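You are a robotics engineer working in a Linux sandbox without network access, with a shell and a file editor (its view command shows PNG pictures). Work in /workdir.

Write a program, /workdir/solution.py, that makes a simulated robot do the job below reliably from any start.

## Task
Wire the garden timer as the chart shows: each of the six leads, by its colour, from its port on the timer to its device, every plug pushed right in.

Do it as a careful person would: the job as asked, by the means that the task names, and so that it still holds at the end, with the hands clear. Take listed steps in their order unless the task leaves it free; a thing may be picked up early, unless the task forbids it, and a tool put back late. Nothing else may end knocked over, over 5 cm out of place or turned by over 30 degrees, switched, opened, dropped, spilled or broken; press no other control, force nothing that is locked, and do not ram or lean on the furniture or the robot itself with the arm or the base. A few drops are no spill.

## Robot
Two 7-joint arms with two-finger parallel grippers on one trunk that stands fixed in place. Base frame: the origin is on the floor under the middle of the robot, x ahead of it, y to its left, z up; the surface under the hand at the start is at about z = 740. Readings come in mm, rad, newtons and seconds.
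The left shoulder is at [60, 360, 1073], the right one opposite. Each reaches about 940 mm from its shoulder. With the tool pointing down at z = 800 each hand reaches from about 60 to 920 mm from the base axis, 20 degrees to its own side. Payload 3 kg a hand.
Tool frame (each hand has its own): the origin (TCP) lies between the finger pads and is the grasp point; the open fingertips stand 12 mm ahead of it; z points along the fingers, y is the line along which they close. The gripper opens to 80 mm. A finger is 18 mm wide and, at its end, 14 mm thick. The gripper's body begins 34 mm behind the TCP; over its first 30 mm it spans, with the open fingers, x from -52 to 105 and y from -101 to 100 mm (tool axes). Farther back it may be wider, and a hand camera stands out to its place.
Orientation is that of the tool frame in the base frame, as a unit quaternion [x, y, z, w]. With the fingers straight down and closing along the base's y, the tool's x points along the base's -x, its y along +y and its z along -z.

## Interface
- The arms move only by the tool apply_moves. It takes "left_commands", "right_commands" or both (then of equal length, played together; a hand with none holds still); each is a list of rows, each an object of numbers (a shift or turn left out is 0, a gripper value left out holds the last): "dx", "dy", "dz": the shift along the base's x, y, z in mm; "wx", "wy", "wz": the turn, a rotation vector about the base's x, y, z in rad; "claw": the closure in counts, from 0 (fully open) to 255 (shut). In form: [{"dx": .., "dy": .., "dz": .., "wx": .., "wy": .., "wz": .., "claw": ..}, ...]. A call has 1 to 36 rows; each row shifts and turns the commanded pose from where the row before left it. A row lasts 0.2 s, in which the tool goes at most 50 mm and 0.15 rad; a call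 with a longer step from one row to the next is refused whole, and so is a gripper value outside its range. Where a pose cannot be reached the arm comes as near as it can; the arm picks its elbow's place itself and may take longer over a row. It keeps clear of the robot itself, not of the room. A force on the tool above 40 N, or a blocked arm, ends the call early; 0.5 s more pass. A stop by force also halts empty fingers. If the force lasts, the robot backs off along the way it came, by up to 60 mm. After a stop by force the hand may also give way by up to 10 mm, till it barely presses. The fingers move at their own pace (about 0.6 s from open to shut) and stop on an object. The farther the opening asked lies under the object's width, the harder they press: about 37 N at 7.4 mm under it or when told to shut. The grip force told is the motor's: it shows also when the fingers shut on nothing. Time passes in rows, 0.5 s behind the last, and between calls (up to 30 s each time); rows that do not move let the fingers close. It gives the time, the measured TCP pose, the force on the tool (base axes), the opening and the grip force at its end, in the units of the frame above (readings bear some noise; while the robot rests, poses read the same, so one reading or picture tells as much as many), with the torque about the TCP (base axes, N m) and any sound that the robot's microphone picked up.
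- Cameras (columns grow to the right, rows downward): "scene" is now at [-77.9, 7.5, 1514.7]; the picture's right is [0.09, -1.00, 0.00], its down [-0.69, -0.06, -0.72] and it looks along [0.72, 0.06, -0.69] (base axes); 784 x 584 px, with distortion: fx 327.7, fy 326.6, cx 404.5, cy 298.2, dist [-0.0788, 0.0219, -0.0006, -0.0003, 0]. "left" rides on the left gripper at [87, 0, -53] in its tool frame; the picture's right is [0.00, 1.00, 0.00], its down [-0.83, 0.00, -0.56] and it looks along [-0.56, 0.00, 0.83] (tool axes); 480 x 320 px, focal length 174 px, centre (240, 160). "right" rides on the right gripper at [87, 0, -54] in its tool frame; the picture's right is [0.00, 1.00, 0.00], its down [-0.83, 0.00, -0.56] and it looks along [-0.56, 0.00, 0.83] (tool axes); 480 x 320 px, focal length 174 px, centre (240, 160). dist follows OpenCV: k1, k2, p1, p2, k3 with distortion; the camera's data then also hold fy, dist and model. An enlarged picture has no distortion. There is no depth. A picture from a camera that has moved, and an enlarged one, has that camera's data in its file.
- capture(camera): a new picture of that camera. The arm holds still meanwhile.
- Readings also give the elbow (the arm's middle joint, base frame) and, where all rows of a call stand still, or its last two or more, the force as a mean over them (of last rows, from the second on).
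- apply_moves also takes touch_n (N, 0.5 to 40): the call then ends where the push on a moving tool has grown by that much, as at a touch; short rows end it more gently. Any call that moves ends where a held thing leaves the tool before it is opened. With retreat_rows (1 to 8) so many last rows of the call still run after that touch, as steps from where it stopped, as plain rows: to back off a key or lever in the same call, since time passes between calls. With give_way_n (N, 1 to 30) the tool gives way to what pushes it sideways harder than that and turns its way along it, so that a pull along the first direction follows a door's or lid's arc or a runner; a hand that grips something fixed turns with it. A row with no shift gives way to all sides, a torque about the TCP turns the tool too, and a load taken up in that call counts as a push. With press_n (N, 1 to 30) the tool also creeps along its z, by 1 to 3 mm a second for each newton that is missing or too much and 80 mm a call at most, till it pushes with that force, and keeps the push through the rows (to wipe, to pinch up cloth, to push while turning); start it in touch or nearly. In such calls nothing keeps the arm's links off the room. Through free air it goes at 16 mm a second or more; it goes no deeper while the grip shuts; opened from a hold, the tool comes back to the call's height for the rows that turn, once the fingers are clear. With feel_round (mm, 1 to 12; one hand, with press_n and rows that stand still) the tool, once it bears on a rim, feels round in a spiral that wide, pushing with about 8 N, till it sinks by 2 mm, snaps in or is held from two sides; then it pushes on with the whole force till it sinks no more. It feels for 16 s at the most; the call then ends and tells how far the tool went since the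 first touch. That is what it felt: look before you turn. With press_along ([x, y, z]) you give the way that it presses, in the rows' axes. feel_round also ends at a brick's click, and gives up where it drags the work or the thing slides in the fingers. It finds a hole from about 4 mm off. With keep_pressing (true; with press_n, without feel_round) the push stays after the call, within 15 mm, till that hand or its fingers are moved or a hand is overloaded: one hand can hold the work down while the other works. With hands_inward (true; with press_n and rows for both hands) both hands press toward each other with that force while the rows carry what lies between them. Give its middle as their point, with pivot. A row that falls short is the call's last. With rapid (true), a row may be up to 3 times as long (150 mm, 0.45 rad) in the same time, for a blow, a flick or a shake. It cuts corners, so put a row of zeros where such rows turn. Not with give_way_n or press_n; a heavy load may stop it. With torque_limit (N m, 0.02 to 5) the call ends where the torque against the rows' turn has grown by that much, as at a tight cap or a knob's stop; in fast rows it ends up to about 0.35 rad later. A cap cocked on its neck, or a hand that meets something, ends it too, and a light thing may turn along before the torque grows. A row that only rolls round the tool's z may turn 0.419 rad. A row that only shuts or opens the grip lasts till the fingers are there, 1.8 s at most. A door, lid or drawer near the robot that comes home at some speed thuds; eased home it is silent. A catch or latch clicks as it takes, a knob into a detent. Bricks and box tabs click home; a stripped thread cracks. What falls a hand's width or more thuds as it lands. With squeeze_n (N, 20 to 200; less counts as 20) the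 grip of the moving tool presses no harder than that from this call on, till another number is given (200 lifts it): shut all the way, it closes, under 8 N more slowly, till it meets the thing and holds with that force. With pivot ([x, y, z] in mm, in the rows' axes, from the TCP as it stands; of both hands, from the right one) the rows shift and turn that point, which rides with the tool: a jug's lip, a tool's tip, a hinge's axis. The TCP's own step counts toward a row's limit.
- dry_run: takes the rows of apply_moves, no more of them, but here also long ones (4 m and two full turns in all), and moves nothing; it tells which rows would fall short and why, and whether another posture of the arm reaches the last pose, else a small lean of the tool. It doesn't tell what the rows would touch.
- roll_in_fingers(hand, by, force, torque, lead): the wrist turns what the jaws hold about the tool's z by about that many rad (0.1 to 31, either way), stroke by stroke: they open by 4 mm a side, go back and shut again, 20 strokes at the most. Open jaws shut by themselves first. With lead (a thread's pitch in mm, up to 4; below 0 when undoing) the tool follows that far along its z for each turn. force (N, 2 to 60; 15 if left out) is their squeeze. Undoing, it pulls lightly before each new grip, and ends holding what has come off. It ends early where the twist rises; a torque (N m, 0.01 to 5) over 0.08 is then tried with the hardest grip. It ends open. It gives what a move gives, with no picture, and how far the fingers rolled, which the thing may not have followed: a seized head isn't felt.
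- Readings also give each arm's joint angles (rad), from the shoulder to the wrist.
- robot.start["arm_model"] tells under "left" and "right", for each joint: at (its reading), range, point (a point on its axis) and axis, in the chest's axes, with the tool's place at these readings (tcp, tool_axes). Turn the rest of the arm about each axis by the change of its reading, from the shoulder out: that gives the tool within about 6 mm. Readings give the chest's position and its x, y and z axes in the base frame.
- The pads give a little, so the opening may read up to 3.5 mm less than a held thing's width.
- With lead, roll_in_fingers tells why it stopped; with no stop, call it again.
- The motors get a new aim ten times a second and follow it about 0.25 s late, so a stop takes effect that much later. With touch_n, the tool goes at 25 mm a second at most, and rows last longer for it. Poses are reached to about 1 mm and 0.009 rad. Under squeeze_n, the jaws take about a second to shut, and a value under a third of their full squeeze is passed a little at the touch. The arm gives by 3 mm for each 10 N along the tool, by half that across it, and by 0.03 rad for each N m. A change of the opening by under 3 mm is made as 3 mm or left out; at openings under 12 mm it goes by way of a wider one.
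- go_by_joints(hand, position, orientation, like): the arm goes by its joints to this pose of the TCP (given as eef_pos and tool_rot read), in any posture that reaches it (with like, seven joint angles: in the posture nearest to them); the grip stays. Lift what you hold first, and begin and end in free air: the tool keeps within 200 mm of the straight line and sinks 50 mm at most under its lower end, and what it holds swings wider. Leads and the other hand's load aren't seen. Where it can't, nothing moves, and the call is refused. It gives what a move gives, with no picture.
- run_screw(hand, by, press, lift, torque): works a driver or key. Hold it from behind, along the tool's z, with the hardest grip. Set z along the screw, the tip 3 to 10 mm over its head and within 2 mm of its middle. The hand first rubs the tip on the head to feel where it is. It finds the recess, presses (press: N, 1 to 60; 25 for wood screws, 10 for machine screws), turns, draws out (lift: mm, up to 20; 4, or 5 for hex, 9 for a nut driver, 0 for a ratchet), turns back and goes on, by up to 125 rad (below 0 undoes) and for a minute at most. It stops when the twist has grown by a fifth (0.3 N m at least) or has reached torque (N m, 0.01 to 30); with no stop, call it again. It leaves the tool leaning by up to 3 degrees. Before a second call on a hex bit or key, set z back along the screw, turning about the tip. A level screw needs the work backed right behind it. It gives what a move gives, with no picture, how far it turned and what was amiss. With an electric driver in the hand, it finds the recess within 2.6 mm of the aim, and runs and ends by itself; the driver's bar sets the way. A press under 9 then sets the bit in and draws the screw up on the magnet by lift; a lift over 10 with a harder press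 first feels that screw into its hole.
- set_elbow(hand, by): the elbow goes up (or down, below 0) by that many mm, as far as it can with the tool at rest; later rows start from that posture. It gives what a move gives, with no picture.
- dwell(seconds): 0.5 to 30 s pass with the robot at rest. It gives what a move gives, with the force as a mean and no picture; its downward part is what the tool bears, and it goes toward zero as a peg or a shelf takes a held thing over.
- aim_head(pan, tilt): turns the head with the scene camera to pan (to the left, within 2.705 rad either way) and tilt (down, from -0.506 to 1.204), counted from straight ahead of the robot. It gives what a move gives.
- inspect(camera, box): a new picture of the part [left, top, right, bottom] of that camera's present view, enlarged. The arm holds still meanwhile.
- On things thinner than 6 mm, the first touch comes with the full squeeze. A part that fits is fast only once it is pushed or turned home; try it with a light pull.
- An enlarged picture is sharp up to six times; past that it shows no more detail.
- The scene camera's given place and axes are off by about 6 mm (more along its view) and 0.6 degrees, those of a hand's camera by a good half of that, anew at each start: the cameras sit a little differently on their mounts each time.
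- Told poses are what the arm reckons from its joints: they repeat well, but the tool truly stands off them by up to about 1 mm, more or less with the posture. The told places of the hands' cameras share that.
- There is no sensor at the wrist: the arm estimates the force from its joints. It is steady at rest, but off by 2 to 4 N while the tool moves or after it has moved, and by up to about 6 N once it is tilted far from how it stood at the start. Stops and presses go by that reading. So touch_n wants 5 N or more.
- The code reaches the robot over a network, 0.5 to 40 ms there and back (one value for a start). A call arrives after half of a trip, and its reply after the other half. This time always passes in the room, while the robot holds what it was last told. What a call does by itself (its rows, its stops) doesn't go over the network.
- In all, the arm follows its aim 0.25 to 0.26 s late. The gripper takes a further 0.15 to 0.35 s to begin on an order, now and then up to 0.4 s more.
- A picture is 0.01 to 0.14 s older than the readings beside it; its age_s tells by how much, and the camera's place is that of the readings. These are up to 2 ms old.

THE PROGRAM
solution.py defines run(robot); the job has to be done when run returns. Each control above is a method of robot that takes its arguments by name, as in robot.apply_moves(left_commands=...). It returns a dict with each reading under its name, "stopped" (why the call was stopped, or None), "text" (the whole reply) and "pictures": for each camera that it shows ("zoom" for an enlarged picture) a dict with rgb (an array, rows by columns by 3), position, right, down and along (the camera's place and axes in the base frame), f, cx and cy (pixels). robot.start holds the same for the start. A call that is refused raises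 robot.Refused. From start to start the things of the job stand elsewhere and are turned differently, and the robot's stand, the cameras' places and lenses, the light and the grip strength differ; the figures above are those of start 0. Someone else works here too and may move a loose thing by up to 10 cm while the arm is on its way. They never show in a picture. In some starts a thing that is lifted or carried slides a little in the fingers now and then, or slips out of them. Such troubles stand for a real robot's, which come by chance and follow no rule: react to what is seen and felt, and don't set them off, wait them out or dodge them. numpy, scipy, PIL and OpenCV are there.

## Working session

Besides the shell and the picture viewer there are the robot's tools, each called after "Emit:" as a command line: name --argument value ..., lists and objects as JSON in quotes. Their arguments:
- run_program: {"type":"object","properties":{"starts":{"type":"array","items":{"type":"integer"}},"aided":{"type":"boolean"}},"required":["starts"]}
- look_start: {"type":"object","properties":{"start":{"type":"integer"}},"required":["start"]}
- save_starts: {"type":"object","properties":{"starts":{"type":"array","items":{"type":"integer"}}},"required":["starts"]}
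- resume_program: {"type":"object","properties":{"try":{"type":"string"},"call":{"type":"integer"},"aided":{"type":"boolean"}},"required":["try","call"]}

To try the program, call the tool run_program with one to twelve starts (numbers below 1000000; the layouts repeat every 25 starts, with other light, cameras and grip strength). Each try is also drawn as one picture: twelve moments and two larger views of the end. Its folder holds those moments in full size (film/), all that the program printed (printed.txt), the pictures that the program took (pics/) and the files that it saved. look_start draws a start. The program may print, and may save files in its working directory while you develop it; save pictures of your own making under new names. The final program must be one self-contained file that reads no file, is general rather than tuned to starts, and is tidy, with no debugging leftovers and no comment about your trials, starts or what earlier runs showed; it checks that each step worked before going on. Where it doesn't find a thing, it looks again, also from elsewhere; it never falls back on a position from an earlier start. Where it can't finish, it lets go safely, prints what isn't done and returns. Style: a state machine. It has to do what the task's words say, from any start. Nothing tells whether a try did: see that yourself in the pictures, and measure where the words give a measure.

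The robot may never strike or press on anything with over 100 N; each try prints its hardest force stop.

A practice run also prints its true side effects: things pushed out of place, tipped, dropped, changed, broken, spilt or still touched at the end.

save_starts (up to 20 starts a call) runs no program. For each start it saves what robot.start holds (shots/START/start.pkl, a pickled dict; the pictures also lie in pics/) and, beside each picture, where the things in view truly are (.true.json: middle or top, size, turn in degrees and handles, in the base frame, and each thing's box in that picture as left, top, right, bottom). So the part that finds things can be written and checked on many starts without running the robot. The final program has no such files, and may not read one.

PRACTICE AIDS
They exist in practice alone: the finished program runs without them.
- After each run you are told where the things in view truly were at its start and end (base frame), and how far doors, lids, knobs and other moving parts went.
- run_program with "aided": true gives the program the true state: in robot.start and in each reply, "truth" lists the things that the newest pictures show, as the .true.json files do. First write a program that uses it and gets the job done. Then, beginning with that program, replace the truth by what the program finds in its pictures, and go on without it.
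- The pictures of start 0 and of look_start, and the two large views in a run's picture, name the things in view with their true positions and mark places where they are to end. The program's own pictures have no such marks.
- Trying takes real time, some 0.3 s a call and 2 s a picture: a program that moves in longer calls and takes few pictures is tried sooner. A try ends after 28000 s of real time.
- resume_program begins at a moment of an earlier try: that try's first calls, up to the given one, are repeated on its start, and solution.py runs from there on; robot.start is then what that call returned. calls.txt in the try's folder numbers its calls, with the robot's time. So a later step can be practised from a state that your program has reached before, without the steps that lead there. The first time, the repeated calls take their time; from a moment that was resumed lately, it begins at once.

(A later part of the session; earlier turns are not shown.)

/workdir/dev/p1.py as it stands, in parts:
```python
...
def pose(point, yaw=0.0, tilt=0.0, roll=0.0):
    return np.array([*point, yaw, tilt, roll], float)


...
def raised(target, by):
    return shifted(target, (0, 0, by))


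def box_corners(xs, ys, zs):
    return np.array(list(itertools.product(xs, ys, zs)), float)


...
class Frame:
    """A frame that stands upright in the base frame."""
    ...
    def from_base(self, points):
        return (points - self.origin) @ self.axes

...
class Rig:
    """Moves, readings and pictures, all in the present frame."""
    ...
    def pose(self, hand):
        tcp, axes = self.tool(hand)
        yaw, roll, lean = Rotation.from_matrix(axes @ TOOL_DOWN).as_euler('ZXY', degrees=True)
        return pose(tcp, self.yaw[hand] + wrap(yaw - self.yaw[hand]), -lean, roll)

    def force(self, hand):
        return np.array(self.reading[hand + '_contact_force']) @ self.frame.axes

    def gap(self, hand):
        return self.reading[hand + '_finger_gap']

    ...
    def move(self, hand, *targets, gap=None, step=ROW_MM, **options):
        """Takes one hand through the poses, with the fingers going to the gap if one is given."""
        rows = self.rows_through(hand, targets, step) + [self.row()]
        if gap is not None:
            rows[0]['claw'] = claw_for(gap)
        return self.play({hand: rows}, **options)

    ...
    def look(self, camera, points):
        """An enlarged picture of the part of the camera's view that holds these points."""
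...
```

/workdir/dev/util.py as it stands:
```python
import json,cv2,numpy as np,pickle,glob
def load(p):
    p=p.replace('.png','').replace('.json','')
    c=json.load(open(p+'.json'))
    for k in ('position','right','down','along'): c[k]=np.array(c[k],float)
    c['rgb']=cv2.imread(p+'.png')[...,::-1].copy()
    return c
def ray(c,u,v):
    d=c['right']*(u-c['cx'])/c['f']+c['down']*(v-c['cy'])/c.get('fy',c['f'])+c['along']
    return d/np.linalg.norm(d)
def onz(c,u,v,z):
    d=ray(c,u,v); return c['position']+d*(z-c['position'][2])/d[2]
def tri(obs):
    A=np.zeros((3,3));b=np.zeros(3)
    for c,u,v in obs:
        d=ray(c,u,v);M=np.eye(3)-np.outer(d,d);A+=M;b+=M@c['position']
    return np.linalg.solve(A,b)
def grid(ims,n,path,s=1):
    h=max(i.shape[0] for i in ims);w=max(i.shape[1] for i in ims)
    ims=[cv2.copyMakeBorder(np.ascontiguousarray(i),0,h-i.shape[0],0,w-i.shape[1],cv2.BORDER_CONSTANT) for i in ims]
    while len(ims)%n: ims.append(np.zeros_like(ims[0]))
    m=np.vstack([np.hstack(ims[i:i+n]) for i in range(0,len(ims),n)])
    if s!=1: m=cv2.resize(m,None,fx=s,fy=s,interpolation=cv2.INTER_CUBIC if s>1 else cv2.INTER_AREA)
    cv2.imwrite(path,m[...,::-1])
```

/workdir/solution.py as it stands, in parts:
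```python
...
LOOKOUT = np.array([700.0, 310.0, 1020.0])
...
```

```bash
cd /workdir; cat > /tmp/probe.py <<'E'

def run(robot):
    s=pickle.load(open('/workdir/runs/015_start0/state43.pkl','rb'))
    robot.start.setdefault('pictures',{})
    lens=pickle.load(open('/workdir/runs/015_start0/state01.pkl','rb'))['lens']
    robot.start['pictures']={c:robot.capture(camera=c)['pictures'][c] for c in ('scene','left','right')}
    rig=Rig(robot); rig.frame=Frame(*s['frame']); rig.fix=s['fix']; rig.yaw=s['yaw']
    def snap(n):
        p=rig.pose('left'); print(n,np.round(p),rig.force('left').round(),rig.gap('left'),rig.reading['left_elbow'],rig.reading['stopped'])
        a=rig.look('scene',p[:3]+box_corners((-150,150),(-200,200),(-150,100))).rgb
        b=robot.capture(camera='left')['pictures']['left']['rgb']
        cv2.imwrite(f'probe{n}.jpg',np.hstack([cv2.resize(a,(430,320)),b])[...,::-1])
    snap(0)
    here=rig.pose('left'); up=raised(here,max(0,130-here[2]))
    end=pose(rig.frame.from_base(LOOKOUT)*[0,1,1]+[-75,0,0],0,-8)
    rig.move('left',up,gap=80); snap(1)
    for i,k in enumerate((0.2,0.4,0.55,0.7)):
        rig.move('left',up+k*(end-up)); snap(2+i)
E
(echo "import pickle"; cat dev/p1.py dev/p2.py dev/p3.py; echo "LOOKOUT = np.array([700.0, 310.0, 1020.0])"; cat /tmp/probe.py) > solution.py; ls runs/015_start0/state4[2-4].pkl
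```

```text
runs/015_start0/state42.pkl
runs/015_start0/state43.pkl
runs/015_start0/state44.pkl
```

Emit:
resume_program --try "015_start0" --call 1414

```text
start 0: the program ran to its end; ended at 1778 s after 20 calls; force stops 0; side effects: none; picture: runs/016_start0/film.png
truly, at the start (base frame, mm): green lead middle [658.0, -194.0, 742.0]; green plug middle [641.0, -27.0, 746.0], turned 174.0 degrees; green plug middle [677.0, -91.0, 746.0], turned -162.0 degrees; yellow lead middle [657.0, 251.0, 742.0]; yellow plug middle [638.0, 84.0, 746.0], turned 172.0 degrees; yellow plug middle [673.0, 148.0, 746.0], turned 175.0 degrees; red lead middle [720.0, 340.0, 742.0]; red plug middle [706.0, 173.0, 746.0], turned 177.0 degrees; red plug middle [739.0, 238.0, 746.0], turned 5.0 degrees; blue lead middle [593.0, -222.0, 742.0]; blue plug middle [569.0, -56.0, 746.0], turned 47.0 degrees; blue plug middle [606.0, -119.0, 746.0], turned 129.0 degrees; white lead middle [558.0, 270.0, 742.0]; white plug middle [596.0, 107.0, 746.0], turned -167.0 degrees; white plug middle [607.0, 179.0, 746.0], turned -165.0 degrees; black lead middle [697.0, -103.0, 746.0]
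truly, at the end (base frame, mm): green lead middle [548.0, -129.0, 743.0]; green plug middle [641.0, -18.0, 746.0], turned -7.0 degrees; green plug middle [646.0, -90.0, 746.0], turned -70.0 degrees; yellow lead middle [688.0, 313.0, 770.0]; yellow plug middle [762.0, 154.0, 787.0], turned 94.0 degrees; yellow plug middle [762.0, 425.0, 787.0], turned 93.0 degrees; red lead middle [720.0, 340.0, 742.0]; red plug middle [706.0, 173.0, 746.0], turned 175.0 degrees; red plug middle [739.0, 238.0, 746.0], turned 5.0 degrees; blue lead middle [640.0, 151.0, 761.0]; blue plug middle [762.0, 269.0, 787.0], turned -88.0 degrees; blue plug middle [761.0, 82.0, 786.0], turned 37.0 degrees; white lead middle [558.0, 270.0, 742.0]; white plug middle [596.0, 107.0, 746.0], turned 21.0 degrees; white plug middle [607.0, 179.0, 746.0], turned -166.0 degrees; black lead middle [640.0, 12.0, 754.0]
0 [-338.  -86.  377. -196.    6.    0.] [-2. -2.  1.] 20.0 [87.0, 309.0, 1393.9] None
1 [-338.  -86.  377. -196.    6.    0.] [-2. -2.  1.] 79.9 [87.0, 309.0, 1393.9] None
2 [-285.  -27.  358. -157.    3.    0.] [-2.  0.  2.] 79.9 [93.8, 315.1, 1395.1] None
3 [-233.   33.  339. -118.    0.    0.] [-2. -2.  0.] 79.9 [117.1, 324.0, 1391.8] None
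4 [-194.   76.  325.  -89.   -2.    0.] [-4.  1.  1.] 79.9 [148.1, 333.9, 1386.1] None
5 [-154.  121.  309.  -59.   -4.   -0.] [-4. -1.  1.] 79.9 [187.0, 349.9, 1374.0] None
```

```bash
cd /workdir/dev; python - <<'E'
from util import *
d='/workdir/runs/015_start0/'
a=cv2.imread(d+'top42.jpg')[:,300:820]; b=cv2.imread(d+'top57.jpg')[:,300:820]; c=cv2.imread(d+'near42.jpg'); c=cv2.resize(c,(1040,int(c.shape[0]*1040/c.shape[1])))
cv2.imwrite('v/a.png',np.vstack([np.hstack([a,b]),c]))
E
```

```text
(no output)
```

View /workdir/dev/v/a.png

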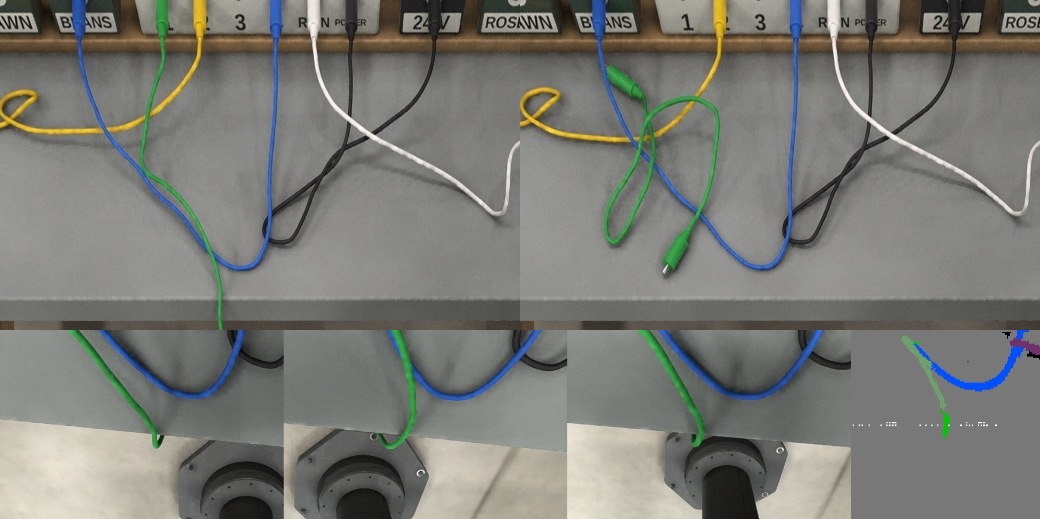

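```bash
cd /workdir; for r in 015_start4 015_start2 015_start0 014_start1; do echo $r; grep " push " runs/$r/log.txt | sed -E 's/.*F \[[^]]*\] \([^)]*\) //' | cut -c1-110; done
```

```text
015_start4
(6.8,2) (3.5,14) (-1.1,14) (-2.3,27) (-3.6,27) (-4.7,27) (-5.8,27) (-7.0,27) yel325:0.96/-0.4 
(6.5,2) (1.1,8) (-1.0,24) (-1.1,29) yel54:0.95/1.2 
(6.3,3) (2.4,13) (-1.7,17) (-3.3,24) (-5.8,23) (-8.2,22) blu-18:0.98/-0.7 
(6.6,4) (2.8,13) (-1.3,17) (-2.1,31) blu169:0.87/2.4 
(6.2,3) (0.8,10) (-1.3,22) (-3.8,24) (-6.0,23) gre90:0.97/-1.0 
(6.3,3) (2.3,15) (-1.4,19) (-2.2,25) (-3.9,25) (-6.1,24) bla-90:0.60/-0.2 
(6.3,3) (2.7,13) (-1.4,17) (-1.7,29) bla-90:0.31/-0.2 
(5.8,4) (0.6,9) (-1.5,20) (-4.1,25) (-5.9,24) (-7.8,23) bla-169:0.50/-1.4 
(6.3,4) (1.5,8) (-1.4,19) (-1.8,29) bla-169:0.15/2.1 
(6.3,2) (2.7,12) (-0.9,20) (-2.3,25) (-4.8,23) (-7.4,26) whi-54:0.59/6.8 
(6.5,2) (1.5,9) (-1.1,25) (-2.0,29) whi-325:0.81/3.3 
(5.9,3) (2.6,12) (-1.3,18) (-2.4,25) (-4.3,26) (-5.8,26) (-6.9,28) whi-54:0.85/1.9 
(6.0,3) (2.9,17) (-1.0,16) (-2.4,26) (-2.8,27) (-3.7,27) (-3.9,28) (-4.9,29) gre247:0.93/0.1 
(6.7,3) (2.5,12) (-1.2,17) (-3.4,24) (-5.3,25) (-7.7,25) red18:0.97/0.4 
015_start2
(6.6,2) (3.4,14) (0.5,20) (-2.3,20) (-5.0,22) (-7.4,23) yel54:0.99/1.0 
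(6.8,4) (2.2,8) (-1.1,22) (-1.2,27) (-1.4,30) yel325:0.98/-0.7 
(6.8,3) (1.3,11) (-0.8,22) (-1.9,26) (-2.4,29) bla-90:0.39/1.2 
(6.4,3) (2.0,13) (-1.3,16) (-2.3,31) bla-169:0.10/4.4 
(6.5,5) (2.3,12) (-2.1,15) (-2.2,32) whi-325:0.58/2.5 
(6.4,2) (1.7,11) (-2.2,19) (-2.2,30) whi-54:0.77/1.9 
(6.5,1) (3.3,15) (-1.8,15) (-2.1,29) red18:0.99/-1.3 
(5.5,5) (0.7,12) (-2.1,19) (-2.7,29) red-247:0.98/0.6 
(6.4,4) (3.2,15) (-1.0,20) (-1.2,30) gre90:0.97/1.2 
(6.2,3) (2.7,13) (-1.6,16) (-3.5,26) (-4.4,26) (-5.8,25) (-8.3,24) gre247:1.00/-0.7 
(7.0,4) (3.0,18) (-0.9,16) (-1.3,29) blu169:0.99/0.1 
(6.1,3) (1.1,11) (-1.5,24) (-2.2,27) (-2.3,29) blu-18:1.00/-0.3 
015_start0
(6.6,4) (3.2,16) (-1.0,15) (-2.3,28) (-2.8,28) (-3.2,30) yel54:0.99/-0.5 
(6.4,3) (2.1,11) (-0.4,25) (-0.7,30) yel325:1.00/0.2 
(6.1,1) (1.4,9) (-1.2,26) (-1.2,30) blu-18:0.99/-0.7 
(5.6,3) (2.1,13) (-2.1,16) (-2.2,31) blu169:0.98/-0.3 
(6.5,2) (2.6,13) (-1.7,17) (-1.8,30) bla-169:0.31/0.4 
(7.3,6) (7.0,25) (6.3,26) (5.6,28) (4.8,28) (3.5,28) (3.5,29) bla-90:0.32/5.4 
(6.4,3) (2.8,16) (-0.9,15) (-2.7,27) (-3.0,29) bla-90:0.54/0.5 
(6.4,5) (2.8,13) (-1.7,19) (-1.9,28) (-2.1,31) gre247:0.99/-0.3 
(6.2,5) (1.0,10) (-2.0,19) (-2.7,30) whi-54:0.81/-0.1 
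(6.1,3) (2.7,14) (-1.9,14) (-1.9,30) whi-325:0.03/3.1 
(12.0,23) (11.5,31) gre90:0.49/10.5 
(1.7,26) (1.4,29) gre90:0.96/1.3 
014_start1
#58 t67 11s push [-18.9, 90.0, 56.5, 0.1, 15.4, -0.1] gap 10.8 F [-4.9, 2.5, -1.0] gre90:0.99/-1.5 
#119 t150 10s push [-18.3, 247.3, 55.3, -0.1, 15.5, -0.1] gap 10.8 F [-6.7, 2.0, -0.3] gre247:0.98/0.2 
#153 t195 10s push [-18.5, -18.1, 55.8, -0.3, 15.7, 0.1] gap 10.8 F [-5.6, 1.7, 0.6] blu-18:0.98/0.5 
#191 t247 10s push [-18.1, 169.2, 55.6, 0.1, 15.4, 0.1] gap 10.8 F [-1.7, 3.8, -4.3] blu169:0.99/-0.5 
#282 t350 9s push [-19.8, -90.0, 57.4, -0.1, 15.4, 0.0] gap 10.8 F [-4.9, 1.6, -0.3] bla-90:0.21/0.2 
#318 t389 9s push [-20.3, -168.3, 59.7, 0.1, 16.1, -0.1] gap 10.4 F [-2.6, -0.1, 1.0] bla-169:0.09/8.8 
#382 t462 10s push [-19.3, -169.2, 55.7, -0.2, 15.4, 0.2] gap 10.4 F [-7.7, -2.4, -1.3] bla-169:0.17/5.0 
#483 t621 11s push [-18.0, -325.1, 54.8, 0.0, 15.2, -0.2] gap 10.8 F [-3.8, -1.2, -4.1] whi-325:-0.06/4.8 
#520 t667 10s push [-17.6, -54.2, 54.7, 0.3, 15.7, 0.2] gap 10.6 F [-5.9, 0.4, -3.3] whi-54:0.90/1.8 
#589 t768 12s push [-30.6, 326.4, 51.9, 0.1, 16.0, -0.1] gap 10.6 F [0.9, 0.4, -1.4] yel325:0.99/4.8 
#601 t794 6s push [-19.5, 325.8, 51.3, -1.3, 14.1, 0.0] gap 10.6 F [-4.4, -0.8, -2.5] yel325:0.98/0.8 
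#638 t844 31s push [-22.4, 54.6, 54.6, -0.3, 16.0, 0.4] gap 11.0 F [-1.9, 2.9, -0.1] yel54:0.76/3.5 
#759 t1003 15s push [-21.1, 17.9, 56.1, -0.0, 15.3, 0.2] gap 10.8 F [-4.1, 0.8, -2.1] red18:0.89/2.0 
#886 t1146 16s push [-20.1, -247.1, 55.6, -0.3, 15.4, 0.0] gap 10.8 F [-3.7, -1.2, -1.3] red-247:0.99/0.2 
```

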